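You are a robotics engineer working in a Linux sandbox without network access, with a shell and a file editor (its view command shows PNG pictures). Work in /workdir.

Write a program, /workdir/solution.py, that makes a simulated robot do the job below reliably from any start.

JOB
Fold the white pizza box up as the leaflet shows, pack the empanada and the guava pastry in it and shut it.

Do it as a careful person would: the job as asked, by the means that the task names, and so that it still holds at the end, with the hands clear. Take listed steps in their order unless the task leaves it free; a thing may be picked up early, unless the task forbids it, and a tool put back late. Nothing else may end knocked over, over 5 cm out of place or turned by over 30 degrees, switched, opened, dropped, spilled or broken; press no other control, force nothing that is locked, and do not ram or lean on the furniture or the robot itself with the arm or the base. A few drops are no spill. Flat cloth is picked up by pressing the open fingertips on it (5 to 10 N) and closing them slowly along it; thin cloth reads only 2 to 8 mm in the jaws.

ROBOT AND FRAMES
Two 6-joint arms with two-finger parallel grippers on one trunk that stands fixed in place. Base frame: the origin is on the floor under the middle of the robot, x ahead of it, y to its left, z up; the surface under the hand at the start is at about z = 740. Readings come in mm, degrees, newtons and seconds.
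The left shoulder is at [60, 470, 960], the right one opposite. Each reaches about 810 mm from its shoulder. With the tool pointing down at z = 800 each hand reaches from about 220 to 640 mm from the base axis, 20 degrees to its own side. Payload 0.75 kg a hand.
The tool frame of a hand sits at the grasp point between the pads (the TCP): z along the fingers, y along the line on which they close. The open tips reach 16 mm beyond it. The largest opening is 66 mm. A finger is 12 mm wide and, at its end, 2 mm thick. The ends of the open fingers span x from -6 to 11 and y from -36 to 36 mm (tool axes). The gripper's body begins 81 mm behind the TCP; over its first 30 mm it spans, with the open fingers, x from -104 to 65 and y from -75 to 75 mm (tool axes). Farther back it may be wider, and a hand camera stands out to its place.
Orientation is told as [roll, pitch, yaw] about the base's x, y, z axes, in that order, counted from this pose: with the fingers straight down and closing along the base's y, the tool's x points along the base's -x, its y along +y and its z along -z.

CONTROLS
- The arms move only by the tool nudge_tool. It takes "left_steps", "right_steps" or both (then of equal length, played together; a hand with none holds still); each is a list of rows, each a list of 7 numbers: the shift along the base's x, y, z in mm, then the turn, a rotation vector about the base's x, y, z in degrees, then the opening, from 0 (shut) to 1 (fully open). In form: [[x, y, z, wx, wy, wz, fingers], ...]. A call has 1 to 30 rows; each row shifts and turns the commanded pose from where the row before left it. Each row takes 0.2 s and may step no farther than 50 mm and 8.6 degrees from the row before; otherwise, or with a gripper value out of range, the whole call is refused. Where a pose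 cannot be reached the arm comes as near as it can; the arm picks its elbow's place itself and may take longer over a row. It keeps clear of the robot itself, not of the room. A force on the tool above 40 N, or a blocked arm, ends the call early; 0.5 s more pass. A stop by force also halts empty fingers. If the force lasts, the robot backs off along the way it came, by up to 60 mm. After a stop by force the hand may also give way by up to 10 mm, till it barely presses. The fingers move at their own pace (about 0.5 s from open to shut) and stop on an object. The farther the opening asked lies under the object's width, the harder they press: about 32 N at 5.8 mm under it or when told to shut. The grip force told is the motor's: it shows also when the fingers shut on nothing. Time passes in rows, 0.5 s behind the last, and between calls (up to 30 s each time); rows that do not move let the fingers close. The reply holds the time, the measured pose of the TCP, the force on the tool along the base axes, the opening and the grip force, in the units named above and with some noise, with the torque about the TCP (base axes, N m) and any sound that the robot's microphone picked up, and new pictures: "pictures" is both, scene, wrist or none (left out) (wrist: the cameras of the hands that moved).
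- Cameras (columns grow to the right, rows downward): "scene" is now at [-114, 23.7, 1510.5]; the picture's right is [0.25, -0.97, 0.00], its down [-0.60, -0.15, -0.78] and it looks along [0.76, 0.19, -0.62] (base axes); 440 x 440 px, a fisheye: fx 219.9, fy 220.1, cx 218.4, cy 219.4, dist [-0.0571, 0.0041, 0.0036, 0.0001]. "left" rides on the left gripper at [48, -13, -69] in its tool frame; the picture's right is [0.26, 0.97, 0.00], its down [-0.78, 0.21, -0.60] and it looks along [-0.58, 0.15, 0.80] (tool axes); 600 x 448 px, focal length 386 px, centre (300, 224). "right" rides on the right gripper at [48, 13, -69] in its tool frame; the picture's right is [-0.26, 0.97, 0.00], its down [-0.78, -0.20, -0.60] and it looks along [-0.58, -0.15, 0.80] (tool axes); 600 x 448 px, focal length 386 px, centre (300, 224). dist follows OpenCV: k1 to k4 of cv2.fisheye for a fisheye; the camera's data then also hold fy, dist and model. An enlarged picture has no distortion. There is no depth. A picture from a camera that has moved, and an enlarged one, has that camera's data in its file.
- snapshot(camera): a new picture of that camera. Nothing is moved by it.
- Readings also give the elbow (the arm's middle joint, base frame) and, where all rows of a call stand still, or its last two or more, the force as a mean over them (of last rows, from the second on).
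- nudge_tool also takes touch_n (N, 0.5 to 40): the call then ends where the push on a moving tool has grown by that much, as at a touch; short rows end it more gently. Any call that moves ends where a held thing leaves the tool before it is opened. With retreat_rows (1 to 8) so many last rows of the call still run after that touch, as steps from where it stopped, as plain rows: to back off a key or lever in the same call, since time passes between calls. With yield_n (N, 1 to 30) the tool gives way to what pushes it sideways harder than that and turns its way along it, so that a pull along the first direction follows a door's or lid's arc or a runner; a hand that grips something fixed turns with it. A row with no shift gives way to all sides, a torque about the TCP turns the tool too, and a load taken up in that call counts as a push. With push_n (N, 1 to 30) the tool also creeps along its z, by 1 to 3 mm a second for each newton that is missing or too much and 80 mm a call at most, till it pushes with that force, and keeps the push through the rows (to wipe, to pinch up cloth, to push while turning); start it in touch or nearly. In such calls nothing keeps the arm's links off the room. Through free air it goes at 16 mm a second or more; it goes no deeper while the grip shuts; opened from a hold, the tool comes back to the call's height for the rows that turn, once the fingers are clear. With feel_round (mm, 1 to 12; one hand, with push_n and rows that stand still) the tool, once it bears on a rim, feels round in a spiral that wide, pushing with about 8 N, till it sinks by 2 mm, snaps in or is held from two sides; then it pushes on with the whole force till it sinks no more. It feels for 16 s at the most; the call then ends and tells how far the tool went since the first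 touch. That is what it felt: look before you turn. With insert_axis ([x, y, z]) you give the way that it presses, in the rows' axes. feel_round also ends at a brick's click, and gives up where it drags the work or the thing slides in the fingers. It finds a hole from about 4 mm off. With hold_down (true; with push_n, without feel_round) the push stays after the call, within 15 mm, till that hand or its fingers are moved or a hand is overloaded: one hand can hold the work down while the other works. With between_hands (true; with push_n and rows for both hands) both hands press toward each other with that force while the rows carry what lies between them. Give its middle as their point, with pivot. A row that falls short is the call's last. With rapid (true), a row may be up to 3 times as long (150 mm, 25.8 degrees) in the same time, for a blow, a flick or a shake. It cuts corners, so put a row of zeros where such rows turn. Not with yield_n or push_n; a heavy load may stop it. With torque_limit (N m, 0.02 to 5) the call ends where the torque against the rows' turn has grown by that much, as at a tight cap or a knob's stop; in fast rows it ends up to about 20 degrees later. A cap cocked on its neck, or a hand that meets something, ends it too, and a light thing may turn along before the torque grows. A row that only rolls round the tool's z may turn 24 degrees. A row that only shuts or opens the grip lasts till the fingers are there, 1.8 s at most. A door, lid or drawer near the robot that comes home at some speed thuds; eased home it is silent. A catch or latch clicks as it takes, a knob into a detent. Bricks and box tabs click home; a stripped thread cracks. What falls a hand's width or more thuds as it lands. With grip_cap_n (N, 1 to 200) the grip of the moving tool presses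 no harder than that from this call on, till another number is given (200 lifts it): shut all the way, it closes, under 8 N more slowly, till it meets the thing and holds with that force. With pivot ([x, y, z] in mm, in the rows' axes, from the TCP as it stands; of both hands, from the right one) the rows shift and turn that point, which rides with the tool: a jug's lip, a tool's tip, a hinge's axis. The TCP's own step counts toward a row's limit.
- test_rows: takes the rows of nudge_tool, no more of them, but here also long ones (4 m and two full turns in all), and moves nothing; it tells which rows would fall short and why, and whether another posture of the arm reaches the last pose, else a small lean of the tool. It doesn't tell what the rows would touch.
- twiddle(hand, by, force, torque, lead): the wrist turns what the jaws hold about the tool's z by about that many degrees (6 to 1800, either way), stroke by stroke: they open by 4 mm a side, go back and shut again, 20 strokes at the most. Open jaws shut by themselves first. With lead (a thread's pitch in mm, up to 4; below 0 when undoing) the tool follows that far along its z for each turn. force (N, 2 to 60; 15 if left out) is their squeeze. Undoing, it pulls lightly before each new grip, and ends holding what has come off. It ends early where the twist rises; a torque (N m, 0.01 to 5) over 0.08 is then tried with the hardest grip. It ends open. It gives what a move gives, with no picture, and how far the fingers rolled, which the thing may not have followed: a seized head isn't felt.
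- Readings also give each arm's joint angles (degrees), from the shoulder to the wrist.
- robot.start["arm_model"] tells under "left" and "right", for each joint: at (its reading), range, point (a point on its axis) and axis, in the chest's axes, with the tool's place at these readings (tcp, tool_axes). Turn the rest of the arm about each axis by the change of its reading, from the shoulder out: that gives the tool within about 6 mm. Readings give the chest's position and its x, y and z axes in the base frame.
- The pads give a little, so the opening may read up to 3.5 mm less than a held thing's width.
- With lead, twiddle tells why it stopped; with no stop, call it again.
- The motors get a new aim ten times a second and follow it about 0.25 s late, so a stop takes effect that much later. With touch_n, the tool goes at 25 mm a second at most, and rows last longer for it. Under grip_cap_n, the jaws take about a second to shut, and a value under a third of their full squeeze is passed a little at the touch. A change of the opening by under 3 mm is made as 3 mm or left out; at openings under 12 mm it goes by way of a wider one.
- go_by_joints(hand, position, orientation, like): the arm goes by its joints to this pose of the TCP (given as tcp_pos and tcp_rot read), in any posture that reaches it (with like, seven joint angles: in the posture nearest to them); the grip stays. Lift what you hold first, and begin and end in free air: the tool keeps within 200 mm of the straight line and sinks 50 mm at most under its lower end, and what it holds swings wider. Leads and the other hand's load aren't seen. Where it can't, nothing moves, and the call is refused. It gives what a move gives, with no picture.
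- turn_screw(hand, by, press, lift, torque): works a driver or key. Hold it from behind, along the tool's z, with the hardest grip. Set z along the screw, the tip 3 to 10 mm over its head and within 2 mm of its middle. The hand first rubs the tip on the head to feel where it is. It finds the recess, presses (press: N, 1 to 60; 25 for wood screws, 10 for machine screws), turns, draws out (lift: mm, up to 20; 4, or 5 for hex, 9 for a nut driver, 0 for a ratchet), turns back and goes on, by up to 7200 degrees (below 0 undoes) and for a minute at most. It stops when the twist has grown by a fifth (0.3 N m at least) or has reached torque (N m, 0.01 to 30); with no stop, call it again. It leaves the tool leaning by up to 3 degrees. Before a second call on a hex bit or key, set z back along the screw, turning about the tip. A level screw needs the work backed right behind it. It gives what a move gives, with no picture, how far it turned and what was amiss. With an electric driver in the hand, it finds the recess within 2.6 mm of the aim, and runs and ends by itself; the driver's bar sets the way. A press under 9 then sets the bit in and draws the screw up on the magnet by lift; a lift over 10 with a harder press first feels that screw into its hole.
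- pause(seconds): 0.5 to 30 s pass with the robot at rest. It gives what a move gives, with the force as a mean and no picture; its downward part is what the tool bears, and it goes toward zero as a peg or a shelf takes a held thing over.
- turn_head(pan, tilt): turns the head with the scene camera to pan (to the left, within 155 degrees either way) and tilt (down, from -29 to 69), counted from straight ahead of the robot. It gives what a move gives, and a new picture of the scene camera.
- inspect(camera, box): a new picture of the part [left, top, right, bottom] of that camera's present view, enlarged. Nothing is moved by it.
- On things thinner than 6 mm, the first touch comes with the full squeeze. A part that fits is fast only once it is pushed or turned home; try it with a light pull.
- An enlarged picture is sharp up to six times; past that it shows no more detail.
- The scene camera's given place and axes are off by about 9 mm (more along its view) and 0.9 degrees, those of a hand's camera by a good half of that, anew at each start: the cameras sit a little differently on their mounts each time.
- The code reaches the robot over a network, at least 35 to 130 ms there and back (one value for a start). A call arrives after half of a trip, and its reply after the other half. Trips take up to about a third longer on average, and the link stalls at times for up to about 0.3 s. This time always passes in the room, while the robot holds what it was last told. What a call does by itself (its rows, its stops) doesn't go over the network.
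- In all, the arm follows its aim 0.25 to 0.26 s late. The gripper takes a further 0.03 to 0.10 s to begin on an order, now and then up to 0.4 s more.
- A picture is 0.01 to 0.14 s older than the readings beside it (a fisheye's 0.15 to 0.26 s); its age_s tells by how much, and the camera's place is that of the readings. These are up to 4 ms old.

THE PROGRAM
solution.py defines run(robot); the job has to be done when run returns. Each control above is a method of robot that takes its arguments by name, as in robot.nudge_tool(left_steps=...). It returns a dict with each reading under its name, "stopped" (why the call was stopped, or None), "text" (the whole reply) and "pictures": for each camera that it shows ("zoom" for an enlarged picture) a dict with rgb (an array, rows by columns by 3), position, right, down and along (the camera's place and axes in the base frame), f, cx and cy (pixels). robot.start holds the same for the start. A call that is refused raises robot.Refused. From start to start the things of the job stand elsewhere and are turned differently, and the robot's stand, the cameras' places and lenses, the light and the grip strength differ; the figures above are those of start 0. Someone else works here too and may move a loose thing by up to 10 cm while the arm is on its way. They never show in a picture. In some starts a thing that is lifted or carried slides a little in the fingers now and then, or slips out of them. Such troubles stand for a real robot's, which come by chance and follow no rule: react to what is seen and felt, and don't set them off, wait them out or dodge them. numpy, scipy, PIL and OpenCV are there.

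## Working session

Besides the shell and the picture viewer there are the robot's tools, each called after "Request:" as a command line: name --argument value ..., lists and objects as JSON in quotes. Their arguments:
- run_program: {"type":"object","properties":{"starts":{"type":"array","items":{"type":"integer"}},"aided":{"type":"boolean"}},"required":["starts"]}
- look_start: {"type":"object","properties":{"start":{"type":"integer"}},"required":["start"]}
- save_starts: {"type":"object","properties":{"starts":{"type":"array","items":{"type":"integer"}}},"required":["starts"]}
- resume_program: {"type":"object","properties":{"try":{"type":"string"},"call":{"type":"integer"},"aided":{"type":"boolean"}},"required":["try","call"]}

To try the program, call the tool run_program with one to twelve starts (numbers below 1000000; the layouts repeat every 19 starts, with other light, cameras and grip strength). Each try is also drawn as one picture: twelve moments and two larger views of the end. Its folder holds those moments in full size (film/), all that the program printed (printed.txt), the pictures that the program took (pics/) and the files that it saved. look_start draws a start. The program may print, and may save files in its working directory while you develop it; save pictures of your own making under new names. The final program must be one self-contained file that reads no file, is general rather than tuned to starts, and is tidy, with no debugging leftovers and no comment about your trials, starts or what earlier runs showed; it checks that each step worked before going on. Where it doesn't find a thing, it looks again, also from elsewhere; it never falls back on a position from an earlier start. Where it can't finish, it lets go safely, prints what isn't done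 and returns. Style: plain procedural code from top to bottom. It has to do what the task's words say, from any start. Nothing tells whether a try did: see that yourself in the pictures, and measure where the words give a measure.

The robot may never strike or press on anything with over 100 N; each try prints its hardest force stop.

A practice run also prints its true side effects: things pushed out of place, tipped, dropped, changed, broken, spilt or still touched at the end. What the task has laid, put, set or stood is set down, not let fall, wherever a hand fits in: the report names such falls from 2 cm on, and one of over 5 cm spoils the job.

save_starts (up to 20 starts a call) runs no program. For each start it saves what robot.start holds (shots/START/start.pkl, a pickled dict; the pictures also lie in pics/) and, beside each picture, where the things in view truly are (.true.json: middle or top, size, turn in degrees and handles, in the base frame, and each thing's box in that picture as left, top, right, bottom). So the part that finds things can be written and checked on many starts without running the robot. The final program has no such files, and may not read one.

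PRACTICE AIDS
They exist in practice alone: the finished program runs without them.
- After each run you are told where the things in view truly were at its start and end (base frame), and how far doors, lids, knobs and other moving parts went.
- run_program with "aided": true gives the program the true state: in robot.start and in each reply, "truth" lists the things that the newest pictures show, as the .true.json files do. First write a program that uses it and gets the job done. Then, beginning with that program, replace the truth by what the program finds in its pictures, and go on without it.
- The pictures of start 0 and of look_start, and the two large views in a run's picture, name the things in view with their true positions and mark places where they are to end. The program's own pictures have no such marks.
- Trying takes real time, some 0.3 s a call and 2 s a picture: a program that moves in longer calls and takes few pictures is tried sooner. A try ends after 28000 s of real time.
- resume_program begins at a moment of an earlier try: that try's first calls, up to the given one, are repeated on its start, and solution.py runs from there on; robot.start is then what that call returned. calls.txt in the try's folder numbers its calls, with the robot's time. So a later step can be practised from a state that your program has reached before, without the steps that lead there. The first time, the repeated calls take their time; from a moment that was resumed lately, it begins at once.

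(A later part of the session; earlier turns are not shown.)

```bash
cd /workdir/src; cat e_job.py
```

```text
'## Holding and sliding the box'
def press(hand,u,v,force,R,over=70):
    """The way down to pressing on the card with the shut fingertips."""
    return [raised(hand,over)]+[at((u,v,z),R) for z in(over,22,7)]+[at((u,v,CARD),R,push=(0,0,-force*f)) for f in(.4,.8,1)]
def look_again():
    """Looks where a hand has nudged the box; it is a hitch if the box has gone much farther."""
    before=S.box; look()
    if np.linalg.norm((S.box-before)*[1,1,1.5])>18: raise Hitch('the box has been moved')
def pin(hand,u,v,force,R):
    """Holds the box down with a hand, unless it does so there already, and looks where that has left the box."""
    goal=S.arm[hand].goal
    if not goal.push.any() or np.linalg.norm(tip(hand)[:2]-[u,v])>9 or np.linalg.norm(turn_vector(R@goal.R.T))>9:
        way=press(hand,u,v,force,R); excess=hurry(**{hand:way})[hand+'_wrist_force'][2]-force-5
        if excess>2: go(**{hand:way[-1]._replace(push=np.array([0,0,min(excess-force,-2)]))})
        look_again()
def braced(hand,force):
    """The holding hand's goal, leaning against a sideways force."""
    goal=S.arm[hand].goal; return goal._replace(push=goal.push*[0,0,1]+S.axes@force)
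def holding_card(hand): return S.reply[hand+'_grip_width']>.9
def step_back(*hands,height=75):
    """Takes hands up and out of the view."""
    hurry(**{hand:aside(hand,height) for hand in hands})
    for hand in hands:
        if np.linalg.norm(lag(hand))>10: jump(hand,*S.arm[hand].goal[:2])
def foothold(hand,way):
    """Where and how a hand can best press on the card to drag it along a way; None if it can't.

    It keeps off the creases, in which a fingertip could wedge.
    """
    flat,rolled=S.fold['front']<15,S.rolled; yaw=way[-1][2]
    if hand=='left':
        R=upright(15,90,0) if flat or rolled else tilted(3,-26)
        rows=(115,*range(10,71,15),*range(160,260,15)) if flat else [42] if not rolled else range(175,260,15) if lid_height()<9 else []
    else:
        R=upright(25,90+yaw,yaw-90*rolled); rows=(-112,-160) if flat else (-14,-29) if rolled and not S.packed else []
    def cost(point):
        tips=[placed(place,[*point,0]) for place in way]
        spans=np.array([reach(hand,p-16*R[:,2],R) for p in tips]); x=np.array(tips)[:,0]
        return 10*np.maximum(0,[spans-570,(320 if flat else 270)-spans,275-x,x-450]).max()+np.hypot(point[0],point[1]-rows[0])
    points=[(u,v) for u in(range(-60,61,15) if flat else(-15,0,15)) for v in rows]
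    best=min(points,key=cost,default=None)
    if best and reach(hand,on_box(*best,0)-16*R[:,2],R)<598: return best,R
def stages(target): return np.linspace(S.box,target,2+int(abs(target[2]-S.box[2])/12))
def drag(target,*hands):
    """Hands that press on the card draw it to a place; they lean into its friction and make up for their lag."""
    way=stages(target); feet={hand:tip(hand) for hand in hands}; goals={hand:[] for hand in hands}
    for before,place in zip(way,way[1:]):
        set_box(place)
        for hand,foot in feet.items():
            goal=S.arm[hand].goal; shift=placed(place,foot)-placed(before,foot)
            push=goal.push-.45*goal.push[2]*shift/max(np.linalg.norm(shift),4)
            goals[hand]+=[goal._replace(p=placed(p,foot)-goal.R@goal.point,push=push) for p in(before,place)]
    go(step=12,**goals)
    ends={hand:way[-1] for hand,way in goals.items()}
    leads={hand:S.axes@(feet[hand]-tip(hand))-13*end.push/end.push[2] for hand,end in ends.items()}
    go(least=2,**{hand:end._replace(p=end.p+leads[hand]*[1,1,0]) for hand,end in ends.items()})
    go(**{hand:end._replace(push=end.push*[0,0,1]) for hand,end in ends.items()})
def clear_place(x):
    """A place for the blank, this far from the robot, that is in easy reach and clear of the baking sheet."""
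    food=survey_food()
    if len(food)<2: return np.array([x,175,0])
    a,b=(place[:2] for place in food.values())
    sheet=around([*(a+b)/2,bearing(*(a-b))],(-110,110),(-75,75))[[0,1,3,2],:2].astype(np.float32)
    def cost(place):
        overlap=max(cv2.pointPolygonTest(sheet,point[:2].tolist(),True) for point in placed(place,RIM[RIM[:,1]<-120]))
        return 5*max(0,overlap+10)+place[1]-2*place[2]
    return np.array(min(([x,y,yaw] for y in range(145,201,5) for yaw in(0,-5,-10)),key=cost))
def slide(target,slack=1):
    """Drags the box to a place under the fingertips; it takes both hands to turn it."""
    S.place=target
    for attempt in range(6):
        feet={hand:foot for hand in SIDE if (foot:=foothold(hand,stages(target)))}
        way=np.array(target if len(feet)==2 else [*target[:2],S.box[2]]); miss=way-S.box
        if not feet or max(np.hypot(*miss[:2])/8,abs(miss[2])/3)<slack+attempt/6: return
        idle=[hand for hand in SIDE if hand not in feet and S.arm[hand].goal.push.any()]
        if idle: step_back(*idle)
        hurry(**{hand:press(hand,*point,7,R) for hand,(point,R) in feet.items()})
        drag(way,*feet)
        step_back(*feet); look()
    raise Hitch('the box does not slide to its place')
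def get_ready():
    """Finds the blank, draws it to where both hands reach it, and calibrates on it."""
    S.head=np.zeros(6)
    for arm in S.arm.values(): arm.offset=arm.mount=np.zeros(6)
    for hand,s in SIDE.items(): jump(hand,[300,-430*s,1000],upright(0,0,30*s))
    find_blank(); S.found_x=max(S.found_x,S.box[0]); slide(clear_place(350),3)
    S.calibrated=calibrate()
    return S.calibrated
'## Side walls and ears'
def blade(heading,roll,along):
    """For the edge that faces a heading: a function that places the outer finger of the open hand, and that heading."""
    outward=rz(heading)[:,0]
    def place(r,z,out=0,up=0,lean=12,grip=1):
        R=aim(lean,heading+180,roll)
        return at(rz(heading)@[r,along,z],R,grip,np.sign(R[:,1]@S.axes@outward),outward*out+[0,0,up])
    return place,outward
def curve(place,crease,level=0):
    """A function that places the finger on an arc round a crease, pushing toward it and along the arc."""
    def arc(angle,r,inward=0,onward=0,**how):
        c,s=cos_sin(angle); return place(crease+r*c,level+.5+r*s,-inward*c-onward*s,onward*c,**how)
    return arc
def touch_down(place,r):
    """Lands the left fingertip on the table and tells at what height it has met that."""
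    hurry(left=[raised('left',75),place(r,75,lean=6),place(r,20,lean=6)])
    way=[place(r,4,lean=6)]
    for z in(.5,-1.5,-3.5,-5.5):
        if go(left=way+[place(r,z,0,-4,lean=6)],step=10)['left_wrist_force'][2]>7.5: break
        way=[]
    return tip('left')[2]
def scoop(place,outward):
    """Bends a flat side wall up by pushing on its cut edge, and then gets the left fingertip under it."""
    force=15+S.attempt; give=.4*force; edge,length=129,47.5
    level=touch_down(place,edge+9); down=-1.5-S.attempt
    go(left=[place(edge,level,-5,down,lean=6),place(edge-give,level,-force,down,lean=4)],right=braced('right',outward*give),least=3)
    arc=curve(place,edge-give-length,level-.5)
    go(left=[arc(a,length-2*min(1,a/12),force,3.6*min(1,a/14),lean=2) for a in(3,8,14,22,29)],step=2.5)
    r,z=tip('left')@outward,min(tip('left')[2]-level,.7*length)
    go(left=[place(max(r+12,edge),level+z*.8,lean=6),place(edge+7,level+7,lean=20),place(edge+6,level,0,-3,lean=20)],step=10)
    edge=np.clip(r-np.sqrt(length**2-z**2)+length,edge-7,edge)
    go(left=place(edge-4,level,-8,-.5,lean=20),least=3)
    return curve(place,min(edge,tip('left')@outward+1)-length,level)
def fold_wall(side):
    """Raises a side wall and presses it far over for a while, so that it springs back to about upright."""
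    name='wall',side
    slide(clear_place(333 if side==FAR else np.clip(S.found_x,405,426)))
    pin('right',5,-48,20,tilted(5-5*side,42))
    place,outward=blade(90-90*side,-90,8 if side==FAR else -12)
    if S.fold[name]<20:
        arc=scoop(place,outward)
        go(left=[arc(a,r,8,2,lean=20) for a,r in((10,45),(20,43.5),(32,42.5),(45,42))],step=4.5)
    else:
        arc=curve(place,81.5); angle=np.clip(S.fold[name]-30,2,50)
        hurry(left=[place(135,75,lean=20),arc(angle,58,lean=20),arc(angle,42,lean=20)])
    over=[arc(a,36,0,push,lean=20,grip=.5) for a,push in((100,3),(120,4),(135,6),(145,7))]
    go(left=[arc(60,38,2,lean=20),arc(80,36,lean=20)]+over,right=braced('right',NONE),step=9,rest=2)
    wait(8)
    go(left=[arc(130,36,lean=20,grip=.5),arc(100,38,lean=20,grip=.5),arc(60,42,grip=.5),place(112,70,grip=.5)])
    step_back('left','right')
    for splay in(-8,-28) if side==NEAR else[0]:
        look({name:84,('front ear',side):splay,('back ear',side):splay})
        if S.fold[name]>76: return True
    return False
def ear_arc(side,end,R,grip=0):
    """A function that places the fingers beside an ear (`end`: -1 front, 1 back) that is folded in by an angle."""
    def arc(angle,z=45,r=35):
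        c,s=cos_sin(angle); return at((side*(83.5-r*s),end*(83.5+r*c),z),R,grip,depth=25)
    return arc
def fold_front_ear(side):
    """The left fingers back the wall while the right ones sweep its front ear in."""
    name='front ear',side
    if side==FAR: slide(clear_place(340))
    pin('left',65 if side==FAR else -68,40,12,tilted(3,-16))
    def leaning(lean): return ear_arc(side,-1,tilted(15 if side==FAR else 0,lean))
    arc=leaning(22+np.clip(reach('right',*leaning(22)(125)[:2])-574,0,30)/3)
    hurry(right=[raised('right',70),arc(-55,95,46),arc(-55,45,46)])
    go(right=[arc(a) for a in(-25,0,20,50,75,95,112,124-4*side+3*S.attempt)],step=14,rest=2)
    wait(7)
    go(right=[arc(100),arc(80,50),arc(60,70),arc(45,95)])
    step_back('left','right'); look({name:87})
    return S.fold[name]>81-4*S.attempt
def fold_back_ear(side):
    """The left hand takes a back ear from above and turns it in."""
    name='back ear',side
    pin('right',0,-120,15,tilted(0,25))
    def grip(angle,opening,z=47): return ear_arc(side,1,aim(0,0,side*(angle-90)),opening)(angle,z,30)
    start=S.fold[name]
    hurry(left=[grip(start,.7,100),grip(start,.7)])
    go(left=grip(start,0),rest=2)
    go(left=[grip(a,0) for a in np.linspace(start,108,6)[1:]],swing=8,rest=4)
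    go(left=[grip(85,0),grip(62,0)],swing=8)
    go(left=grip(62,.6),rest=1)
    step_back('left'); look({name:58})
    return S.fold[name]>40
'## The front wall, which rolls over the ears'
WORK_PLACE=[331,80,2]
ROLLED={name:90 for group in FOLD_GROUPS[:5] for name in group}
def ray(angle):
    c,s=cos_sin(angle); return np.array([-c,s])
def on_front(wall,along,out=1.5):
    """(v, z) of a point on the outside of the front wall when that is raised by an angle."""
    return [-86.3,CARD/2]+along*ray(wall)+out*ray(wall-90)
def on_inner(wall,curl,along,out=1.5):
    """The same for the inner wall, which is curled over by a further angle."""
    return on_front(wall,48.2,0)+6.5*ray(wall+curl/2)+along*ray(wall+curl)+out*ray(wall+curl-90)
def prong(point,lean,push=(0,0),gap=66,finger=-1,u=0):
    """The right hand's goal with its outer (-1) or inner (1) fingertip at a point (v, z)."""
    return at((u,*point),aim(lean,90),gap/66,finger,(0,*push))
def hold_behind():
    """The left hand holds the floor down while the right one works on the front wall."""
    pin('left',0,42,14,tilted(3,-26))
def lane():
    """Where along the inner wall's edge a finger can lie low without touching the food before it."""
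    pieces=[in_box(name,place) for name,place in survey_food().items()]
    spans=[points[points[:,1]>-300,0] for points in pieces if points[:,1].max()>-268]
    return max(range(-50,51,5),key=lambda u:min([28]+[max(span.min()-u,u-span.max()) for span in spans])-abs(u)/50)
def front_is_up(): return S.fold['front']+2*S.fold['ridge']>32
def raise_front():
    """The left hand lifts the box by its far wall, so that a right finger gets under the front wall and raises it."""
    if front_is_up(): return True
    step_back('right'); u=lane(); lean=90-S.fold['wall',FAR]
    def grip(z,opening,tilt=0,force=0): return at((81.5+22*np.tan(np.radians(lean)),5,z),aim(lean+tilt,180,-90),opening,push=(0,0,-force))
    hurry(left=[raised('left',90),grip(90,.5),grip(62,.5)],right=[prong((-202,z),45,u=u) for z in(75,25)]); look_again()
    go(left=grip(22,.5),right=prong((-202,7),45,u=u),step=12)
    go(left=grip(22,0),rest=2)
    if not holding_card('left'): raise Hitch('the far wall is not in the jaws')
    go(left=grip(46,0,4),step=8)
    go(right=prong((-168,7),45,u=u),step=10)
    go(left=[grip(30,0),grip(22,0,0,3),grip(22,0,0,8)],right=[prong(on_front(wall,along),45,u=u*share) for wall,along,share in((14,80,1),(22,68,.6),(32,56,0))],step=10)
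    go(right=[prong(on_front(wall,along),45,-3*ray(wall-90)) for wall,along in((45,50),(60,46),(75,44),(85,44))],step=10,rest=4)
    go(right=[prong(point,45) for point in(on_front(60,43),(-135,28),(-195,60),(-215,110))],step=20)
    go(left=grip(24,.5),rest=1)
    step_back('left','right'); look({'front':41,'ridge':2})
    return front_is_up()
def crease_ridge():
    """Takes the inner wall so deep that the pads keep its own crease straight, and twists it up round the ridge's."""
    if not raise_front(): return False
    hold_behind()
    def grip(wall,total,opening=0,back=2.5,push=0):
        return at((0,*on_front(wall,48.2,0)+back*ray(total)),aim(90-total,90),opening,push=(0,0,-push))
    wall=S.fold['front']; total=np.clip(wall+2*S.fold['ridge'],45,90)
    hurry(right=[raised('right',110),grip(wall,total,.6,70)]); go(right=grip(wall,total,.6),step=12)
    go(right=grip(wall,total),rest=3)
    if not holding_card('right'): raise Hitch('the inner wall is not in the jaws')
    most=max(angle for angle in range(80,113) if angle==80 or reach('right',*grip(2,angle)[:2])<588)
    go(right=[grip(wall*(1-f)+2*f,total*(1-f)+most*f,push=5*f) for f in np.linspace(.2,1,5)],rest=2)
    wait(5)
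    go(right=[grip(18,75),grip(36,82)])
    go(right=grip(36,82,.5),rest=1)
    go(right=[prong((-150,28),20),prong((-150,10),45),prong(on_front(8,43,2.5),45)],step=15,swing=8)
    go(right=[prong(on_front(wall,43,2.5),45,-4*ray(wall-90)) for wall in(20,32,45,60,75,85)],step=10,rest=4)
    go(right=[prong(on_front(60,43),45),prong((-135,28),45),prong((-180,73),45)],step=20)
    step_back('right'); look({'front':41,'ridge':29})
    return S.fold['front']>25 and 2*S.fold['ridge']>35
def is_rolled():
    """A front wall that stays upright is held by its tabs, and it holds the side walls and their ears square."""
    if S.fold['front']>80:
        S.rolled=True; S.fold|=ROLLED; look()
    return S.rolled
def roll_front():
    """Rolls the inner wall down over the ears and clamps it to the front wall until its tabs click into the floor."""
    if is_rolled(): return True
    slide(WORK_PLACE); hold_behind()
    def poke(wall,curl,force,out=1.5): return prong(on_inner(wall,curl,25,out),30,-force*ray(wall+curl-90),50,1)
    def clasp(wall,curl,push,force):
        point=on_inner(wall,curl,np.interp(curl,[110,150],[25,32])); across=point-on_front(wall,np.interp(curl,[85,150],[34,18]))
        return prong(point,max(2,bearing(*across)),(push,-force),np.hypot(*across),1)
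< truncated lines 248-295 >
...cos_sin(slant)
    z=-(out*c+abs(line)*s); y=np.array([0,0,-flip])
    return at(origin+A@crease+panel@(out*inset-z*back),S.axes@panel@np.c_[np.cross(y,z),y,z],opening)
def flap_grip(wall,bend,angle=0,opening=0,back=0): return gripping(lid_frame(wall,bend),[0,162,0],[0,1,0],angle,14,0,opening,back,1)
def loosen_lid():
    """Bends the flat lid up so that it stays clear of the table: a closing finger pushes on the flap's edge."""
    if lid_height()>25: return True
    hold_floor()
    place,outward=blade(90,0,0)
    touch_down(place,342); arm=S.arm['left']; grip=.6-.04*S.attempt
    stay('left'); arm.heading*=0
    go(left=arm.goal._replace(grip=grip,point=place(0,0,grip=grip).point),rest=3,grip_cap_n=15)
    arc=curve(place,tip('left')@outward-200.5)
    go(left=[arc(a,r,force+S.attempt,lean=lean,grip=grip) for a,r,force,lean in((1,200,6,6),(4,200,6,6),(10,199.5,6,8),(18,199,6,12),(27,198,5,16),(36,197,4,20),(44,197,3,26))],step=14,rest=5)
    go(left=[arc(30,200,lean=28,grip=grip),arc(16,204,lean=35,grip=grip),place(352,25,lean=45,grip=grip)],step=20,grip_cap_n=200)
    hurry(left=place(352,110,lean=45)); look({'lid':12})
    return lid_height()>14
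def raise_back():
    """Takes the lid by its flap and raises the back wall with it."""
    hold_floor()
    wall,bend,height=S.fold['back'],S.fold['lid'],lid_height()
    if height<75:
        place,_=blade(90,0,0); low=max(5,height-30); wall,bend=4,34
        hurry(left=[raised('left',110),place(352,110,lean=45),place(352,low+15,lean=45)])
        go(left=[place(346,low,lean=50),place(312,low,lean=52),place(308,low+18,lean=56),flap_grip(4,30,0,1)],step=14,swing=8)
    else:
        hurry(left=[raised('left',height+60),flap_grip(wall,bend,0,1,70),flap_grip(wall,bend,0,1)])
    go(left=flap_grip(wall,bend),rest=2)
    go(left=[flap_grip(*x) for x in((12,50),(22,70),(26,88))],swing=8,rest=10)
    go(left=[flap_grip(*x) for x in((50,62),(75,40),(90,29))],swing=8)
    wait(5)
    go(left=[flap_grip(72,33),flap_grip(50,37)])
    go(left=flap_grip(50,37,0,1),rest=2)
    go(left=flap_grip(50,37,0,1,60))
    step_back('left',height=290); look({'back':42,'lid':36})
    return S.fold['back']>25 and S.fold['back']+S.fold['lid']>62
def fold_wing(side):
    """Takes a wing of the lid by its end and twists it far over, so that it springs back to square."""
    name='wing',side
    hold_floor()
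    frame=lid_frame(S.fold['back'],S.fold['lid']); start=S.fold[name]
    def grip(angle,opening,back=0): return gripping(frame,[77.5*side,133,0],[side,0,0],angle,24,62 if side==FAR else 64,opening,back,side)
    opening=1 if start<45 else .5
    hurry(left=[raised('left',290),grip(start,opening,65)])
    go(left=grip(start,opening))
    go(left=grip(start,0),rest=2)
    go(left=[grip(a,0) for a in np.linspace(start,160+2*S.attempt,8)[1:]],swing=8,rest=2)
    wait(7)
    go(left=grip(156,.2),rest=1)
    go(left=[grip(angle,.25,back) for angle,back in((145,10),(120,22),(98,40),(94,65))],swing=8)
    step_back('left',height=290); look({name:88})
    return S.fold[name]>83
def fold_flap():
    """Takes the flap and bends it over while the lid is laid back, which leaves the box open for packing."""
    hold_front() if S.packed else hold_floor()
    wall,bend=S.fold['back'],S.fold['lid']; start=min(S.fold['flap'],118-wall-bend)
    def grip(share,angle,opening,back=0): return flap_grip(wall*share,8+(bend-8)*share,angle,opening,back)
    hurry(left=[raised('left',290),grip(1,start,1,60)])
    go(left=grip(1,start,1))
    go(left=grip(1,start,0),rest=2)
    go(left=[grip(share,max(start,125*(1-share)),0) for share in(.8,.6,.4,.2,0)],swing=8,rest=2)
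    wait(5)
    wall,bend=40,24
    go(left=[grip(share,angle,0) for share,angle in((.15,100),(.3,80),(.42,72))],swing=8)
    go(left=grip(.42,72,.3),rest=1)
    go(left=grip(.42,72,.3,70))
    step_back('left',height=200)
    if S.packed: leave_front()
    step_back('right'); look({'back':10,'lid':21,'flap':69})
    return S.fold['flap']>50
'## Packing'
def survey_food(wanted=tuple(FOOD)):
    """Looks for the food: on the right of the table, then all over it, and then with the head turned elsewhere."""
    food={}; right,middle,whole=((250,660),(-430,-20)),((220,560),(-120,300)),((200,720),(-520,520))
    for view,patch in[(S.home,right),(S.home,middle),(S.home,whole)]+[(view,whole) for view in VIEWS[1:]]:
        turn_head(view)
        for name,(place,_) in find_food(true_camera(head_picture(around(NONE,*patch)))).items(): food.setdefault(name,place)
        if all(name in food for name in wanted): break
    turn_head(S.home)
    return food
def in_box(name,place):
    """The points of a piece that lies at a place, on the box's axes."""
    return (placed(place,FOOD[name])-on_box(0,0,0))@S.axes
def is_packed(name,place): return (abs(in_box(name,place)[:,:2]-[0,2])<69).all()
def food_grip(place,ahead=(0,0,-6)):
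    """The tool's axes for taking a piece across its width, or for having it `ahead`, and the heading of its length.

    The fingertips stay level as far as the arm's reach allows, since only the lowest part of the sides is steep.
    """
    heading=(place[2]+30)%180-30
    def axes(cant): return rz(heading)@rx(-cant)@upright(17,0,0)
    cant=min(range(-15,16),key=lambda c:abs(c)+max(0,reach('right',placed(place,[0,0,15])-axes(c)@ahead,axes(c))-586))
    return axes(cant),heading
def orange_at(name,place,picture):
    """How much of the outline that a piece has at a place is orange in a picture, and how much of what is round it."""
    camera=true_camera(picture); outline=np.zeros_like(picture['dark'])
    cv2.fillConvexPoly(outline,cv2.convexHull(project(camera,placed(place,FOOD[name]+[0,0,4])).astype(np.int32)),1)
    warm=warmth(picture); clear=picture['dark']==0
    inside,about=warm[(outline>0)&clear],warm[(cv2.dilate(outline,np.ones((81,81)))>outline)&clear]
    level=np.percentile(about,30)+.4; note('   lies',(inside>level).mean(),(about>level).mean())
    return (inside>level).mean(),(about>level).mean()
def food_goal(place,R,z,opening,force=0):
    """The goal that has the lower fingertip at a height over a place."""
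    tips=np.array([3.4,0,16])
    return Goal(placed(place,[0,0,z+33*abs(R[2,1])+1.5])-R@tips,R,opening,np.array([0,0,-force]),tips)
def check_jaws(name):
    """It is a hitch unless the right jaws are as far apart as a piece is wide."""
    if not 40<S.reply['right_grip_width']<58: raise Hitch(f'the {name} is not in the jaws')
def take(name,place):
    """Looks at a piece from close by, feels for the surface under it, lifts it gently and gives where it lay."""
    for attempt in range(3):
        ahead=-50,0,135; R,_=food_grip(place,ahead)
        reply=hurry(right=free(placed(place,[0,0,15])-R@ahead,R),rest=2,pictures='wrist')
        seen=find_food(true_camera(hand_picture('right',reply)))
        if name not in seen: raise Hitch(f'the {name} is not where it was')
        moved=np.linalg.norm(seen[name][0][:2]-place[:2]); place=seen[name][0]; note(name,seen[name])
        if moved<20: break
    R,_=food_grip(place)
    go(right=food_goal(place,R,55,1))
    reply=go(right=food_goal(place,R,32,1),step=12,rest=1,pictures='wrist')
    inside,about=orange_at(name,place,hand_picture('right',reply))
    if inside<.85-.04*S.attempt or about>.6+.06*S.attempt: raise Hitch(f'the {name} has been moved')
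    idle=go(right=food_goal(place,R,13,1),step=7,rest=1)['right_wrist_force'][2]
    for z in range(7,-9,-3):
        if go(right=food_goal(place,R,z,1,1.5),step=4,rest=1)['right_wrist_force'][2]>idle+4.5: break
    z-=lag('right')[2]+1
    go(right=food_goal(place,R,z,0,1),rest=9,grip_cap_n=5)
    if S.reply['right_grip_width']>(56.5 if name=='empanada' else 48): go(right=food_goal(place,R,z+1.5,0),rest=6)
    check_jaws(name)
    go(right=[food_goal(place,R,z+10,0),food_goal(place,R,40,0)],step=8,rest=1)
    check_jaws(name)
    return place
def pack(name):
    """Carries a piece low to the box and sets it down on its side of the floor."""
    food=survey_food((name,))
    if name not in food: raise Hitch(f'the {name} is not to be seen')
    if S.attempt>1 and is_packed(name,food[name]):
        S.packed[name]=food[name]; return True
    place=take(name,food[name]); look()
    R,heading=food_grip(place); spin=S.box[2]+90-heading
    if name=='empanada': u=33*np.sign(np.cos(np.radians(place[2]-heading)))
    else:
        other=in_box('empanada',S.packed['empanada'])[:,0]; side=-np.sign(other.mean())
        u=side*np.clip((side*other).max()+38,24,34)
    def at_box(v,z,opening=0,force=0): return food_goal([*on_box(u,v,0)[:2],0],rz(spin)@R,z,opening,force)
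    rise=[at_box(-170,40),at_box(-150,62)] if in_box(name,place)[:,1].max()<-92 else [food_goal(place,R,60,0)]
    go(right=rise+[at_box(2,62)],step=25)
    go(right=[at_box(2,12),at_box(2,CARD,0,1)],step=8,rest=1)
    opening=min(.94,(S.reply['right_grip_width']+10)/66)
    go(right=at_box(2,CARD+1,opening),rest=2,grip_cap_n=200)
    go(right=at_box(2,60,opening),step=12)
    step_back('right'); look()
    picture=head_picture(around(S.box,(-100,130),(-110,110))); seen=find_food(true_camera(picture),CARD); note(seen)
    S.packed[name]=seen[name][0] if name in seen else np.r_[on_box(u,2,0)[:2],place[2]+spin]
    return is_packed(name,S.packed[name]) and orange_at(name,S.packed[name],picture)[0]>.7
'## Shutting'
def is_shut():
    """The box is shut if the food does not show and the lid lies flat on an upright back wall."""
    patches=orange_patches(true_camera(head_picture(around(S.box,(-100,130),(-110,110)))))
    hidden=not any(np.linalg.norm(middle-on_box(0,0,15))<70 for _,middle in patches)
    look({'back':88,'lid':92,'flap':88} if hidden else {'back':48,'lid':38,'flap':72})
    return hidden and S.fold['back']>80 and S.fold['back']+S.fold['lid']>172
def shut_lid():
    """The left hand pushes the back wall up and the lid down; the right one holds the box, then tucks the flap in."""
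    if S.attempt and is_shut(): return True
    if S.attempt and (S.fold['flap']<63 or S.fold['lid']>42) and not fold_flap(): return False
    def outside(wall,bend,along,clear=0):
        origin,A=lid_frame(wall,bend); return origin+A@[0,along,-2.5-clear],A[:,2]
    def shove(wall,bend,along,lean,clear=0,force=0):
        point,normal=outside(wall,bend,along,clear); return at(point,aim(lean,-90),push=normal*force)
    def heave(wall,gap=0,height=42): return at([0,86.3,CARD/2]+rx(wall)@[0,height,-2],aim(63,-90),gap/66,1,rx(wall)@[0,0,wall/18])
    def clasp(bend,force=4,behind=4,wall=90):
        low=[0,86.3,CARD/2]+rx(wall)@[0,30,-2]
        along=min(np.arange(30,70,.25),key=lambda r:abs(np.linalg.norm(outside(wall,bend,r)[0]-low)-66))
        point,normal=outside(wall,bend,along); across=point-low
        return at(point,aim(bearing(-across[1],across[2]),-90),1,-1,normal*force-[0,behind,0])
    def tuck(bend,flap,along=18,force=0,clear=0):
        origin,A=lid_frame(90,bend); point=origin+A@([0,162,0]+rx(flap)@[0,along,-2.5-clear])
        return prong(point[1:],26,(force,0),38)
    wall,bend=S.fold['back'],S.fold['lid']
    behind=[at((0,330,190),aim(55,-90)),shove(wall,bend,200,60,45),shove(wall,bend,140,60,35)]
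    hold_front(left=[raised('left',190)]+behind)
    pushes=[shove(w,max(b,bend),along,62,force=1) for w,b,along in((22,26,128),(32,35,80),(36,36,40),(42,35,8)) if w>wall+8]
    go(left=pushes+[heave(max(wall,52)),heave(70),heave(88),heave(88,33),heave(88,66,37)],right=straddle(-75,46,10,3),step=12)
    go(left=[clasp(max(38,bend),wall=88)]+[clasp(b) for b in(44,52,58) if b>bend],right=straddle(-75,46,10,6),step=7)
    go(left=clasp(59,0,0),right=straddle(-75,46,5),least=2)
    leave_front()
    S.fold['back']=87; look({'lid':53})
    bend=S.fold['lid']+S.fold['back']-90; flap=S.fold['flap']
    go(right=tuck(bend,flap,clear=22),step=20)
    go(right=[tuck(bend,flap+5),tuck(bend+4,88,18,1),tuck(64,97,18,3)],left=[clasp(bend,2,1),clasp(bend+4,3,4),clasp(64,4,6)],step=8,loose=True)
    for force in(4,7,10):
        go(right=[tuck(68,102,18,force),tuck(73,104,18,force),tuck(78,104,16,force),tuck(82,100,13,force-2)],left=[clasp(68,4,6),clasp(73,5,6),clasp(78,6,6),clasp(83,6,5)],step=8,rest=1,loose=True)
        if S.reply['left_wrist_force'][2]<12: break
        go(right=tuck(68,100,17,force),left=clasp(66,3,5),step=12,loose=True)
    else: raise Hitch('the flap does not go in')
    go(right=[tuck(82,98,12,0,15),prong((-115,110),26,gap=38)],left=clasp(84,6,1),step=14,loose=True)
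    go(left=clasp(90,12,1),step=5,rest=3)
    wait(5)
    go(left=raised('left',45),step=4)
    step_back('left','right',height=130); wait(3)
    return is_shut()
'## The job'
STEPS=[('get the blank ready',get_ready),('fold the far side wall',fold_wall,FAR),('fold the near side wall',fold_wall,NEAR),
 ('fold the near front ear',fold_front_ear,NEAR),('fold the far front ear',fold_front_ear,FAR),('fold the near back ear',fold_back_ear,NEAR),('fold the far back ear',fold_back_ear,FAR),
 ('raise the front wall',raise_front),('crease its ridge',crease_ridge),('roll the front wall in',roll_front),('crease the far back ear',crease_back_ear,FAR),('crease the near back ear',crease_back_ear,NEAR),
 ('loosen the lid',loosen_lid),('raise the back wall',raise_back),('fold the near wing',fold_wing,NEAR),('fold the far wing',fold_wing,FAR),('fold the flap',fold_flap),
 ('pack the empanada',pack,'empanada'),('pack the guava pastry',pack,'pastry'),('shut the lid',shut_lid)]
def let_go():
    """Opens what grips and draws the hands back along their fingers; one that holds the box down goes last."""
    for hand in sorted(SIDE,key=holding_card,reverse=True):
        arm=S.arm[hand]
        for attempt in range(3):
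            try:
                stay(hand)
                go(grip_cap_n=200,rest=3,**{hand:arm.goal._replace(grip=1.*holding_card(hand))})
                go(step=15,**{hand:arm.goal._replace(p=arm.goal.p-50*arm.goal.R[:,2]+[0,0,10])})
                step_back(hand,height=250 if hand=='left' else 120)
                jump(hand,*arm.goal[:2])
                break
            except Hitch as hitch: print(f'While the {hand} hand let go: {hitch}')
def work(what,step,*arguments):
    """Tries a step until it has worked: four times at the most, or seven with the food, which may slip or be moved."""
    for S.attempt in range(7 if step is pack else 4):
        try:
            if S.attempt and step is not get_ready: look(S.fold); slide(S.place,3)
            if step(*arguments): return True
            print(f'Could not yet {what}.')
        except(Hitch,ValueError,IndexError,cv2.error) as hitch:
            print(f'Could not yet {what}: {hitch}'); let_go()
    return False
def run(robot):
    """Works through the steps in the leaflet's order, and stops at one that cannot be done."""
    begin(robot)
    for done,step in enumerate(STEPS):
        if not work(*step):
            let_go(); print('Not done:',', '.join(what for what,*_ in STEPS[done:])); return
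    print('The box is folded, packed and shut.')
```

```bash
cd /workdir/src; cat a_base.py b_food.py
```

```text
"""Folds a pizza box from its flat blank, packs an empanada and a guava pastry in it and shuts it.

Lengths are in mm, angles in degrees, forces in N. Places on the box are (u, v, z): from the middle of its
floor, u runs away from the robot, v toward the lid and z up from the table.
"""
from collections import namedtuple
from types import SimpleNamespace
import cv2
import numpy as np
from scipy.ndimage import map_coordinates
from scipy.optimize import least_squares
from scipy.spatial.transform import Rotation
'# What the program has learnt so far: the arms, the cameras, the place of the box and its folds.'
S=SimpleNamespace()
class Hitch(Exception):
    """A move was stopped, or something is not as the step needs it."""
'## Geometry and the arms'
TABLE=740.
CARD=2.9
SIDE={'left':-1.,'right':1.}
DOWN=np.diag([-1.,1,-1])
NONE=np.zeros(3)
JOINT_RANGE=np.array([[-174,-103,14,-174,-104,-174],[174,69.6,177,174,125.5,174]])
JOINT_STIFFNESS=np.array([170,210,450,75,190,17])*1e3
def turn(vector): return Rotation.from_rotvec(np.array(vector,float),degrees=True).as_matrix()
def turn_vector(matrix): return Rotation.from_matrix(matrix).as_rotvec(degrees=True)
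def cos_sin(angle): return np.cos(np.radians(angle)),np.sin(np.radians(angle))
def rx(angle):
    c,s=cos_sin(angle); return np.array([[1,0,0],[0,c,-s],[0,s,c]])
def ry(angle):
    c,s=cos_sin(angle); return np.array([[c,0,s],[0,1,0],[-s,0,c]])
def rz(angle):
    c,s=cos_sin(angle); return np.array([[c,-s,0],[s,c,0],[0,0,1]])
def bearing(x,y): return np.degrees(np.arctan2(y,x))
def shoulder(hand): return np.array([60,-470*SIDE[hand],960])
def chain(hand,q):
    """The points and axes of the six joints at the angles q, and the tool's place and axes."""
    s=SIDE[hand]; root=shoulder(hand)
    waist=rz(s*q[0]); upper=waist@ry(q[1]); elbow=root+upper@[60,0,300]
    fore=upper@ry(q[2]); wrist=elbow+300*fore[:,2]
    rolled=fore@rz(s*q[3]); tool=rolled@ry(q[4])@rz(s*q[5])
    axes=[s*waist[:,2],waist[:,1],waist[:,1],s*fore[:,2],rolled[:,1],s*tool[:,2]]
    return [root,root,elbow,wrist,wrist,wrist],axes,wrist+200*tool[:,2],tool
def forward(hand,q): return chain(hand,q)[2:]
def jacobian(hand,q):
    points,axes,p,_=chain(hand,q)
    return np.vstack([np.cross(axes,p-np.array(points)).T,np.transpose(axes)])
def inverse(hand,p,R):
    """The joint angles for a pose of the tool, elbow up."""
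    s=SIDE[hand]; wrist=p-200*R[:,2]-shoulder(hand)
    span=min(np.linalg.norm(wrist),605.9); upper=np.hypot(60,300); crook=bearing(300,60)
    q1=bearing(*wrist[:2])
    q2=bearing(wrist[2],np.hypot(*wrist[:2]))-np.degrees(np.arccos((upper**2+span**2-300**2)/(2*upper*span)))-crook
    q3=180+crook-np.degrees(np.arccos((upper**2+300**2-span**2)/(600*upper)))
    M=(rz(q1)@ry(q2+q3)).T@R
    return np.array([s*q1,q2,q3,s*bearing(M[0,2],M[1,2]),np.degrees(np.arccos(np.clip(M[2,2],-1,1))),s*bearing(-M[2,0],M[2,1])])
def reach(hand,p,R):
    """How far the wrist is from the shoulder; the arm is stretched out at 606."""
    return np.linalg.norm(p-200*R[:,2]-shoulder(hand))
def trail(hand,q,heading):
    """By how much each joint stays behind its command, from weight and from friction against its heading."""
    lever=jacobian(hand,q)[2]
    sag=lever*[0,.00165,.0012,.002,.002,0]-[0,.5,0,0,0,0]
    return sag+(abs(lever)*[0,.0011,0,0,0,0]+[.18,.63,.42,.25,.3,.22])*heading
'## Moving'
'# A pose of the TCP, the opening, the force to press with, and the point of the tool that goes straight there.'
Goal=namedtuple('Goal','p R grip push point')
def read_pose(reply,hand):
    angles=Rotation.from_euler('xyz',reply[hand+'_tcp_rot'],degrees=True)
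    return np.array(reply[hand+'_tcp_pos'],float),angles.as_matrix()@DOWN
def call(name,**arguments):
    """Uses a control of the robot and notes its readings."""
    try: reply=getattr(S.robot,name)(**arguments)
    except S.robot.Refused as refusal: raise Hitch(f'{name} was refused: {refusal}')
    if 'left_tcp_pos' in reply:
        S.reply=reply
        for hand,arm in S.arm.items(): arm.q=inverse(hand,*read_pose(reply,hand))
    return reply
def wait(seconds): call('pause',seconds=seconds)
def true_pose(hand): return forward(hand,S.arm[hand].q+S.arm[hand].offset)
def free(p,R,grip=1.): return Goal(np.array(p,float),R,grip,NONE,NONE)
def stay(hand):
    """Makes the pose that the arm has now its goal."""
    arm=S.arm[hand]; p,R=true_pose(hand)
    arm.goal=arm.goal._replace(p=p,R=R,push=NONE)
def begin(robot):
    S.robot,S.reply,S.arm=robot,robot.start,{}
    S.head=np.zeros(6); S.fold=dict.fromkeys(PANELS,0.); S.packed={}; S.found_x=0; S.view=None; S.calibrated=S.rolled=False
    for hand in SIDE:
        pose=read_pose(robot.start,hand)
        S.arm[hand]=SimpleNamespace(q=inverse(hand,*pose),offset=np.zeros(6),mount=np.zeros(6),heading=np.zeros(6),command=pose,goal=free(*pose))
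def jump(hand,p,R):
    """Goes by the joints through free air; after it the commanded pose is known exactly."""
    arm=S.arm[hand]; q=inverse(hand,np.array(p,float),R)-arm.offset; command=forward(hand,q)
    angles=Rotation.from_matrix(command[1]@DOWN).as_euler('xyz',degrees=True)
    call('go_by_joints',hand=hand,position=command[0].tolist(),orientation=angles.tolist(),like=np.insert(q,2,0).tolist())
    arm.command,arm.goal=command,free(p,R,arm.goal.grip)
def unwound(hand,way):
    """A way, with a goal put in halfway wherever the shortest turn would wind the last joint past its end."""
    goals=[S.arm[hand].goal]
    for b in way:
        a=goals[-1]; p=(a.p+b.p)/2; q=(inverse(hand,a.p,a.R)+inverse(hand,b.p,b.R))/2
        if abs(inverse(hand,p,turn(turn_vector(b.R@a.R.T)/2)@a.R)[5]-q[5])>90: goals.append(free(p,forward(hand,q)[1],a.grip))
        goals.append(b)
    return goals[1:]
def in_steps(ways,step,swing,least):
    """Cuts the hands' ways into equally many goals, at most `step` mm and `swing` degrees apart."""
    fine={hand:[S.arm[hand].goal] for hand in ways}
    for i in range(max(map(len,ways.values()))):
        legs={hand:(fine[hand][-1],way[min(i,len(way)-1)]) for hand,way in ways.items()}
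        lengths=[max(np.linalg.norm(b.p-a.p+(b.R-a.R)@b.point)/step,np.linalg.norm(turn_vector(b.R@a.R.T))/swing) for a,b in legs.values()]
        count=max(least,int(np.ceil(max(lengths)-1e-6)))
        for hand,(a,b) in legs.items():
            for f in np.arange(1,count+1)/count:
                R=turn(f*turn_vector(b.R@a.R.T))@a.R
                p=(a.p+a.R@b.point)*(1-f)+(b.p+b.R@b.point)*f-R@b.point
                fine[hand].append(b._replace(p=p,R=R,push=a.push*(1-f)+b.push*f))
    return {hand:goals[1:] for hand,goals in fine.items()}
def rows_for(hand,goals):
    """The rows that take a soft arm through the goals: they lead it by its offsets, its trail and its load."""
    arm=S.arm[hand]; rows=[]
    def strained(goal): return inverse(hand,goal.p+.2*goal.push,goal.R)
    before=strained(arm.goal) if arm.goal.push.any() else arm.q+arm.offset
    for goal in goals:
        q=inverse(hand,goal.p,goal.R); pressing=goal.push.any()
        load=np.degrees(jacobian(hand,q).T@np.r_[goal.push,np.cross(goal.R@goal.point,goal.push)]/JOINT_STIFFNESS)
        if pressing and np.linalg.norm(goal.p-arm.goal.p)<.01: arm.heading=np.clip(load/.3,-1,1)
        else: arm.heading=np.clip(arm.heading*(1 if pressing else .6)+(strained(goal)-before)/.12,-1,1)
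        before,arm.goal=strained(goal),goal
        p,R=forward(hand,np.clip(q+load-arm.offset+trail(hand,before,arm.heading),*JOINT_RANGE))
        shift,twist=p-arm.command[0],turn_vector(R@arm.command[1].T)
        share=1/max(1,np.linalg.norm(shift)/49.5,np.linalg.norm(twist)/8.5)
        rows.append([*(shift*share).tolist(),*(twist*share).tolist(),float(goal.grip)])
        arm.command=(arm.command[0]+shift*share,turn(twist*share)@arm.command[1])
    return rows
def go(left=None,right=None,step=25,swing=6,least=1,rest=0,loose=False,**options):
    """Moves one hand or both to a goal, or through a list of goals, and then rests for some rows.

    With `loose` the jaws only push the card about, so that it is no hitch when they lose it.
    """
    ways={hand:unwound(hand,way if isinstance(way,list) else [way]) for hand,way in(('left',left),('right',right)) if way}
    rows={hand:rows_for(hand,goals) for hand,goals in in_steps(ways,step,swing,least).items()}
    for steps in rows.values(): steps+=[[0,0,0,0,0,0,steps[-1][6]]]*rest
    for i in range(0,max(map(len,rows.values())),30):
        reply=call('nudge_tool',**{hand+'_steps':steps[i:i+30] for hand,steps in rows.items()},**options)
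        if reply['stopped'] or 'now the measured' in reply['text'] or 'out of reach' in reply['text']:
            ends={hand:arm.goal for hand,arm in S.arm.items()}
            for hand,arm in S.arm.items():
                stay(hand)
                if 'now the measured' in reply['text']: arm.command=forward(hand,arm.q+trail(hand,arm.q,0))
            if loose and 'left the tool' in str(reply['stopped']): return go(step=8,least=2,rest=rest,loose=True,**ends,**options)
            raise Hitch(reply['stopped'] or 'a pose was out of reach')
    return reply
def lag(hand):
    """By how much the tool is short of its goal."""
    goal=S.arm[hand].goal; p,R=true_pose(hand)
    return goal.p-p+(goal.R-R)@goal.point
def creep(hand,goals):
    """Takes a hand through goals one by one, making up for what it stays behind each."""
    lead=NONE; most=np.array([4,5,10])
    for goal in goals:
        go(step=7,loose=True,**{hand:goal._replace(p=goal.p+lead)})
        if np.linalg.norm(lag(hand))>13: raise Hitch('the card has jammed')
        lead=np.clip(.3*lead+.7*lag(hand),-most,most)
def hurry(**ways):
    """A move through free air."""
    return go(step=40,swing=7.8,**ways)
'## Goals on the box'
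def set_box(place):
    """Notes where the box is: x, y and yaw."""
    S.box=np.array(place,float); S.axes=rz(S.box[2])
def placed(place,points): return np.asarray(points,float)@rz(place[2]).T+[place[0],place[1],TABLE]
def on_box(*point): return placed(S.box,point)
def upright(lean,toward,roll):
    """Tool axes: turned by `roll` about the vertical, then the fingers leant toward a bearing."""
    return turn(rz(toward)@[0,-lean,0])@rz(roll)@DOWN
def aim(lean,toward,roll=0): return S.axes@upright(lean,toward,roll)
def tilted(u,v): return aim(np.hypot(u,v),bearing(u,v))
def at(point,R,grip=0,finger=0,push=NONE,depth=0):
    """The goal that has a fingertip (-1 or 1; 0 is between them), or what lies `depth` behind it, at a point."""
    tip=np.array([3.4,finger*33*grip,16.-depth])
    return Goal(on_box(*point)-R@tip,R,grip,S.axes@push,tip)
def tip(hand):
    """Where on the box the fingertip of the last goal has got to."""
    p,R=true_pose(hand); return S.axes.T@(p+R@S.arm[hand].goal.point-on_box(0,0,0))
def raised(hand,height):
    """The hand's goal, lifted until both fingertips are at least so high over the table."""
    goal=S.arm[hand].goal; low=min((goal.p+goal.R@[3.4,k*33*goal.grip,16])[2] for k in(-1,1))
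    return goal._replace(p=goal.p+[0,0,max(0,TABLE+height-low)],push=NONE)
def aside(hand,height=75):
    """The way up to a height and out of the head camera's view."""
    up=raised(hand,height); wrist=np.array([340,440,TABLE+max(390,height+216)] if hand=='left' else [330,-370,1110])
    R=up.R if hand=='left' else DOWN
    return [up,up._replace(p=wrist+200*R[:,2],R=R)]
'## Finding the food'
def food_points(name):
    """Points whose hull is the piece: x is its length, and the empanada's round side faces y."""
    if name=='pastry':
        return np.array([(i*x,j*y,z) for i in(-1,1) for j in(-1,1) for x,y,z in((45,23,2),(42,26,2),(42,20,20.5),(39,23,20.5))])
    c,s=cos_sin(np.arange(0,181,10))
    return np.vstack([np.c_[r*c,y+(r if r<55 else 56)*s,0*c+z] for r,y,z in((55,-28,1),(55,-28,5),(42,-25,13),(26,-21,19.5))])
FOOD={name:food_points(name) for name in('pastry','empanada')}
AROUND=np.array(cos_sin(np.arange(0,360,7.5)))
def on_level(camera,pixel,height):
    """The point at a height over the table that a pixel shows."""
    ray=camera['along']+((pixel[0]-camera['cx'])*camera['right']+(pixel[1]-camera['cy'])*camera['down'])/camera['f']
    return camera['position']+ray*(TABLE+height-camera['position'][2])/ray[2]
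def warmth(camera):
    """How much more orange than most of the picture each pixel is."""
    red,green,blue=np.log(cv2.GaussianBlur(camera['rgb'].astype(np.float32),(0,0),1)+12).transpose(2,0,1)
    warm=2*red-green-blue; lit=red>np.percentile(red,90)-1.3
    return np.where(lit,warm-np.median(warm[lit]),0)
def parts(mask):
    """The connected parts of a mask; one that has a neck, as where two pieces touch, is also cut in two there."""
    count,labels=cv2.connectedComponents(mask)
    for part in(labels==label for label in range(1,count)):
        if part.sum()<100: continue
        yield part
        depth=cv2.distanceTransform(part.astype(np.uint8),cv2.DIST_L2,5)
        _,nearest=cv2.distanceTransformWithLabels((depth<.72*depth.max()).astype(np.uint8),cv2.DIST_L2,5)
        if nearest.max()==2: yield from(part&(nearest==1),part&(nearest==2))
def orange_patches(camera):
    """The pixels of each orange patch that is as big as a piece of food or two, and its middle."""
    warm=warmth(camera); seen=[]
    for level in(.8,.6,.45,.3):
        for part in parts(cv2.morphologyEx((warm>level).astype(np.uint8),cv2.MORPH_OPEN,np.ones((5,5)))):
            pixels=np.argwhere(part)[:,::-1]; middle=on_level(camera,pixels.mean(0),15)
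            area=len(pixels)*((middle-camera['position'])@camera['along']/camera['f'])**2
            if 1800<area<12000: seen.append((pixels,middle))
    return seen
def fit_food(camera,name,pixels,middle,floor):
    """The place (x, y, yaw) at which the piece's outline covers the patch best, and the mean misfit in mm."""
    extent=(cv2.convexHull(pixels.astype(np.int32))[:,0]@AROUND).max(0)+.5
    scale=(middle-camera['position'])@camera['along']/camera['f']
    def misfits(place): return ((project(camera,placed(place,FOOD[name]+[0,0,floor]))@AROUND).max(0)-extent)*scale
    first=min(([*middle[:2],yaw] for yaw in range(0,360,15)),key=lambda place:misfits(place).std())
    fit=least_squares(misfits,first,loss='soft_l1',max_nfev=20)
    return fit.x,abs(fit.fun).mean()
def find_food(camera,floor=4):
    """The pieces that a picture shows, each with its place."""
    best={}
    for pixels,middle in orange_patches(camera):
        if not(190<middle[0]<720 and abs(middle[1])<480): continue
        fits={name:fit_food(camera,name,pixels,middle,floor) for name in FOOD}
        name=min(fits,key=lambda k:fits[k][1])
        if fits[name][1]<best.get(name,(0,3.))[1]: best[name]=fits[name]
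    return best
```

```bash
cd /workdir/src; sed -n 243,300p e_job.py; ls /workdir/runs/109_start158 /workdir/runs/109_start158/pics | head -80; cat /workdir/dev/l.sh /workdir/dev/h.sh
```

```text
    def poke(wall,curl,force,out=1.5): return prong(on_inner(wall,curl,25,out),30,-force*ray(wall+curl-90),50,1)
    def clasp(wall,curl,push,force):
        point=on_inner(wall,curl,np.interp(curl,[110,150],[25,32])); across=point-on_front(wall,np.interp(curl,[85,150],[34,18]))
        return prong(point,max(2,bearing(*across)),(push,-force),np.hypot(*across),1)
    def clamp(v,z,lean,opening,force=0): return at((0,v,z),aim(lean,90),opening,push=(0,0,-force))
    wall=S.fold['front']; curl=np.clip(2*S.fold['ridge'],40,100)
    hurry(right=[prong((-150,z),30,gap=50,finger=1) for z in(130,95)]+[poke(wall,curl,0,14)])
    way=[poke(wall,curl,0),poke(58,max(curl,60),2),poke(71,max(curl,64),2)]
    way+=[clasp(w,max(c,curl),*forces) for w,c,*forces in((82,74,3,3),(86,84,4,4),(87,94,4,6),(88,104,4,8),(88,116,3,9),(89,128,3,9),(89,140,2,8),(89,153,2,6),(89,167,2,5))]
    creep('right',way)
    def seat():
        go(right=[clamp(-80,16,0,.42),clamp(-80,12,-6,.42)],least=2,rest=2,loose=True)
        if 'click' in go(right=clamp(-83,12,-6,0),rest=4,grip_cap_n=200,loose=True)['text']: return True
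        return S.reply['right_grip_width']<12 and any('click' in go(right=clamp(-85,12,-4,0,force),least=2,rest=6,grip_cap_n=squeeze,loose=True)['text'] for squeeze,force in((14,4),(11,6),(9,8),(7,8)))
    clicked=any(seat() for attempt in range(4))
    go(right=clamp(-83,16,0,.5),rest=2,grip_cap_n=200,loose=True)
    step_back('right'); look(S.fold|(ROLLED if clicked else {'front':41,'ridge':29}))
    return is_rolled()
'## Back wall, lid, wings and flap'
def straddle(v,z,force=0,brace=0,gap=16):
    """The right hand's goal over the front wall, with its inner fingertip at (v, z)."""
    return prong((v,z),42,(brace,-force),gap,1)
def hold_front(**left):
    """The right hand holds the box down by its front wall; the left one may move meanwhile."""
    hurry(right=[raised('right',80),straddle(-105,80),straddle(-97,58)],**left)
    go(right=[straddle(-75,58),straddle(-75,46,10)],step=8,rest=2); look_again()
def leave_front():
    """Takes the right hand off the front wall."""
    go(right=straddle(-75,48,gap=30),least=3)
    go(right=[straddle(-77,60,gap=30),straddle(-110,72,gap=30),prong((-150,90),40,gap=30)],step=14)
def hold_floor():
    """The right hand holds the box's floor down while the left one works on the lid."""
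    if S.arm['left'].goal.push.any(): step_back('left')
    slide(WORK_PLACE,1 if lid_height()<9 else 2)
    pin('right',0,-14,16,aim(24,90,-90))
def crease_back_ear(side):
    """Presses a back ear well over, so that it stays square to its wall and the back wall can close on it."""
    name='back ear',side
    hold_floor()
    arc=ear_arc(side,1,tilted(3 if side==FAR else -5,-22)); start=min(25,S.fold[name]-32)
    hurry(left=[raised('left',70),arc(start,95,42),arc(start,45,42)])
    go(left=[arc(a) for a in(50,75,95,110,122)],step=14,rest=2)
    wait(7)
    go(left=[arc(95),arc(65),arc(45),arc(45,95)])
    step_back('left'); look({name:92})
    return S.fold[name]>84
def lid_frame(wall,bend):
    """A point on the lid's crease and the lid's axes, when the back wall and the lid are folded by these angles."""
    return np.array([0,86.3,CARD/2])+rx(wall)@[0,47.7,0],rx(wall+bend)
def gripping(frame,crease,out,angle,inset,slant,opening,back,flip):
    """A grip on a panel that is folded by an angle round a crease of the lid; `out` points to its edge when flat."""
    origin,A=frame; out=np.array(out,float); line=np.cross(out,[0,0,1]); panel=A@turn(line*angle); c,s=cos_sin(slant)
    z=-(out*c+abs(line)*s); y=np.array([0,0,-flip])
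    return at(origin+A@crease+panel@(out*inset-z*back),S.axes@panel@np.c_[np.cross(y,z),y,z],opening)
def flap_grip(wall,bend,angle=0,opening=0,back=0): return gripping(lid_frame(wall,bend),[0,162,0],[0,1,0],angle,14,0,opening,back,1)
def loosen_lid():
    """Bends the flat lid up so that it stays clear of the table: a closing finger pushes on the flap's edge."""
    if lid_height()>25: return True
/workdir/runs/109_start158:
calls.txt
film
film.png
pics
printed.txt
solution.py

/workdir/runs/109_start158/pics:
000_left.json
000_left.png
000_right.json
000_right.png
000_scene.json
000_scene.png
003_scene.json
003_scene.png
004_zoom.json
004_zoom.png
005_zoom.json
005_zoom.png
013_zoom.json
013_zoom.png
015_zoom.json
015_zoom.png
016_left.json
016_left.png
016_right.json
016_right.png
018_left.json
018_left.png
018_right.json
018_right.png
019_left.json
019_left.png
019_right.json
019_right.png
022_zoom.json
022_zoom.png
023_zoom.json
023_zoom.png
031_zoom.json
031_zoom.png
034_zoom.json
034_zoom.png
051_zoom.json
051_zoom.png
052_zoom.json
052_zoom.png
060_zoom.json
060_zoom.png
063_zoom.json
063_zoom.png
079_zoom.json
079_zoom.png
083_zoom.json
083_zoom.png
091_zoom.json
091_zoom.png
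092_zoom.json
092_zoom.png
099_zoom.json
099_zoom.png
103_zoom.json
103_zoom.png
110_zoom.json
110_zoom.png
114_zoom.json
114_zoom.png
122_zoom.json
122_zoom.png
130_zoom.json
130_zoom.png
132_zoom.json
132_zoom.png
135_zoom.json
135_zoom.png
146_zoom.json
146_zoom.png
149_zoom.json
#!/bin/bash
# l.sh run [first stage] [last stage]
r=/workdir/runs/$1; [ -d $r ] || r=$(ls -d /workdir/runs/${1}* | tail -1); echo $r; a=${2:-0}; b=$((${3:-98}+1))
awk -v a=$a -v b=$b '/^== [0-9]/{on=($2>=a&&$2<b)} /^== END/{on=1} on' $r/log.txt | sed -z 's/\n     >/ >/g' | sed 's/ cpu .*[0-9]:[0-9][0-9]//; s/(the readings are from.*//; s/,741,/,/; s/,742,/,/; s/,0)/)/g' | awk '!(/let_go:/ && !/>/) && !/^   score/ && !/^   text/' | cut -c1-${W:-170}; tail -5 $r/printed.txt
#!/bin/bash
# summary of a run: retries, hitches, tracker errors
for d in /workdir/runs/$1_start*; do echo "--- $(basename $d)"; python3 - $d <<'P'
import sys,re
L=open(sys.argv[1]+'/log.txt').read().split('\n'); st=''; sc=[]; errs=[]
for l in L:
    if l.startswith('=='): st=' '.join(l.split()[1:2])+'@'+(re.search(r'call (\d+)',l) or [0,'?'])[1]; last=l
    if 'score' in l: sc.append(float(l.split()[-1]))
    if l.startswith(('RETRY','HITCH','FAILED','CRASH','PRINT')): print('  ',st,l[:170])
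    if 'look' in l and 'err' in l:
        e=[float(x) for x in re.search(r'\[(.*?)\]',l)[1].split()]; errs.append(e)
        if max(map(abs,e[:2]))>4 or abs(e[2])>1.3 or any(abs(int(a)-int(b))>8 for a,b in re.findall(r'=(-?\d+)\((-?\d+)\)',l)): print('  ',st,l.strip()[:150])
print('  ',last,'| min score',sorted(sc)[:3])
P
done
```

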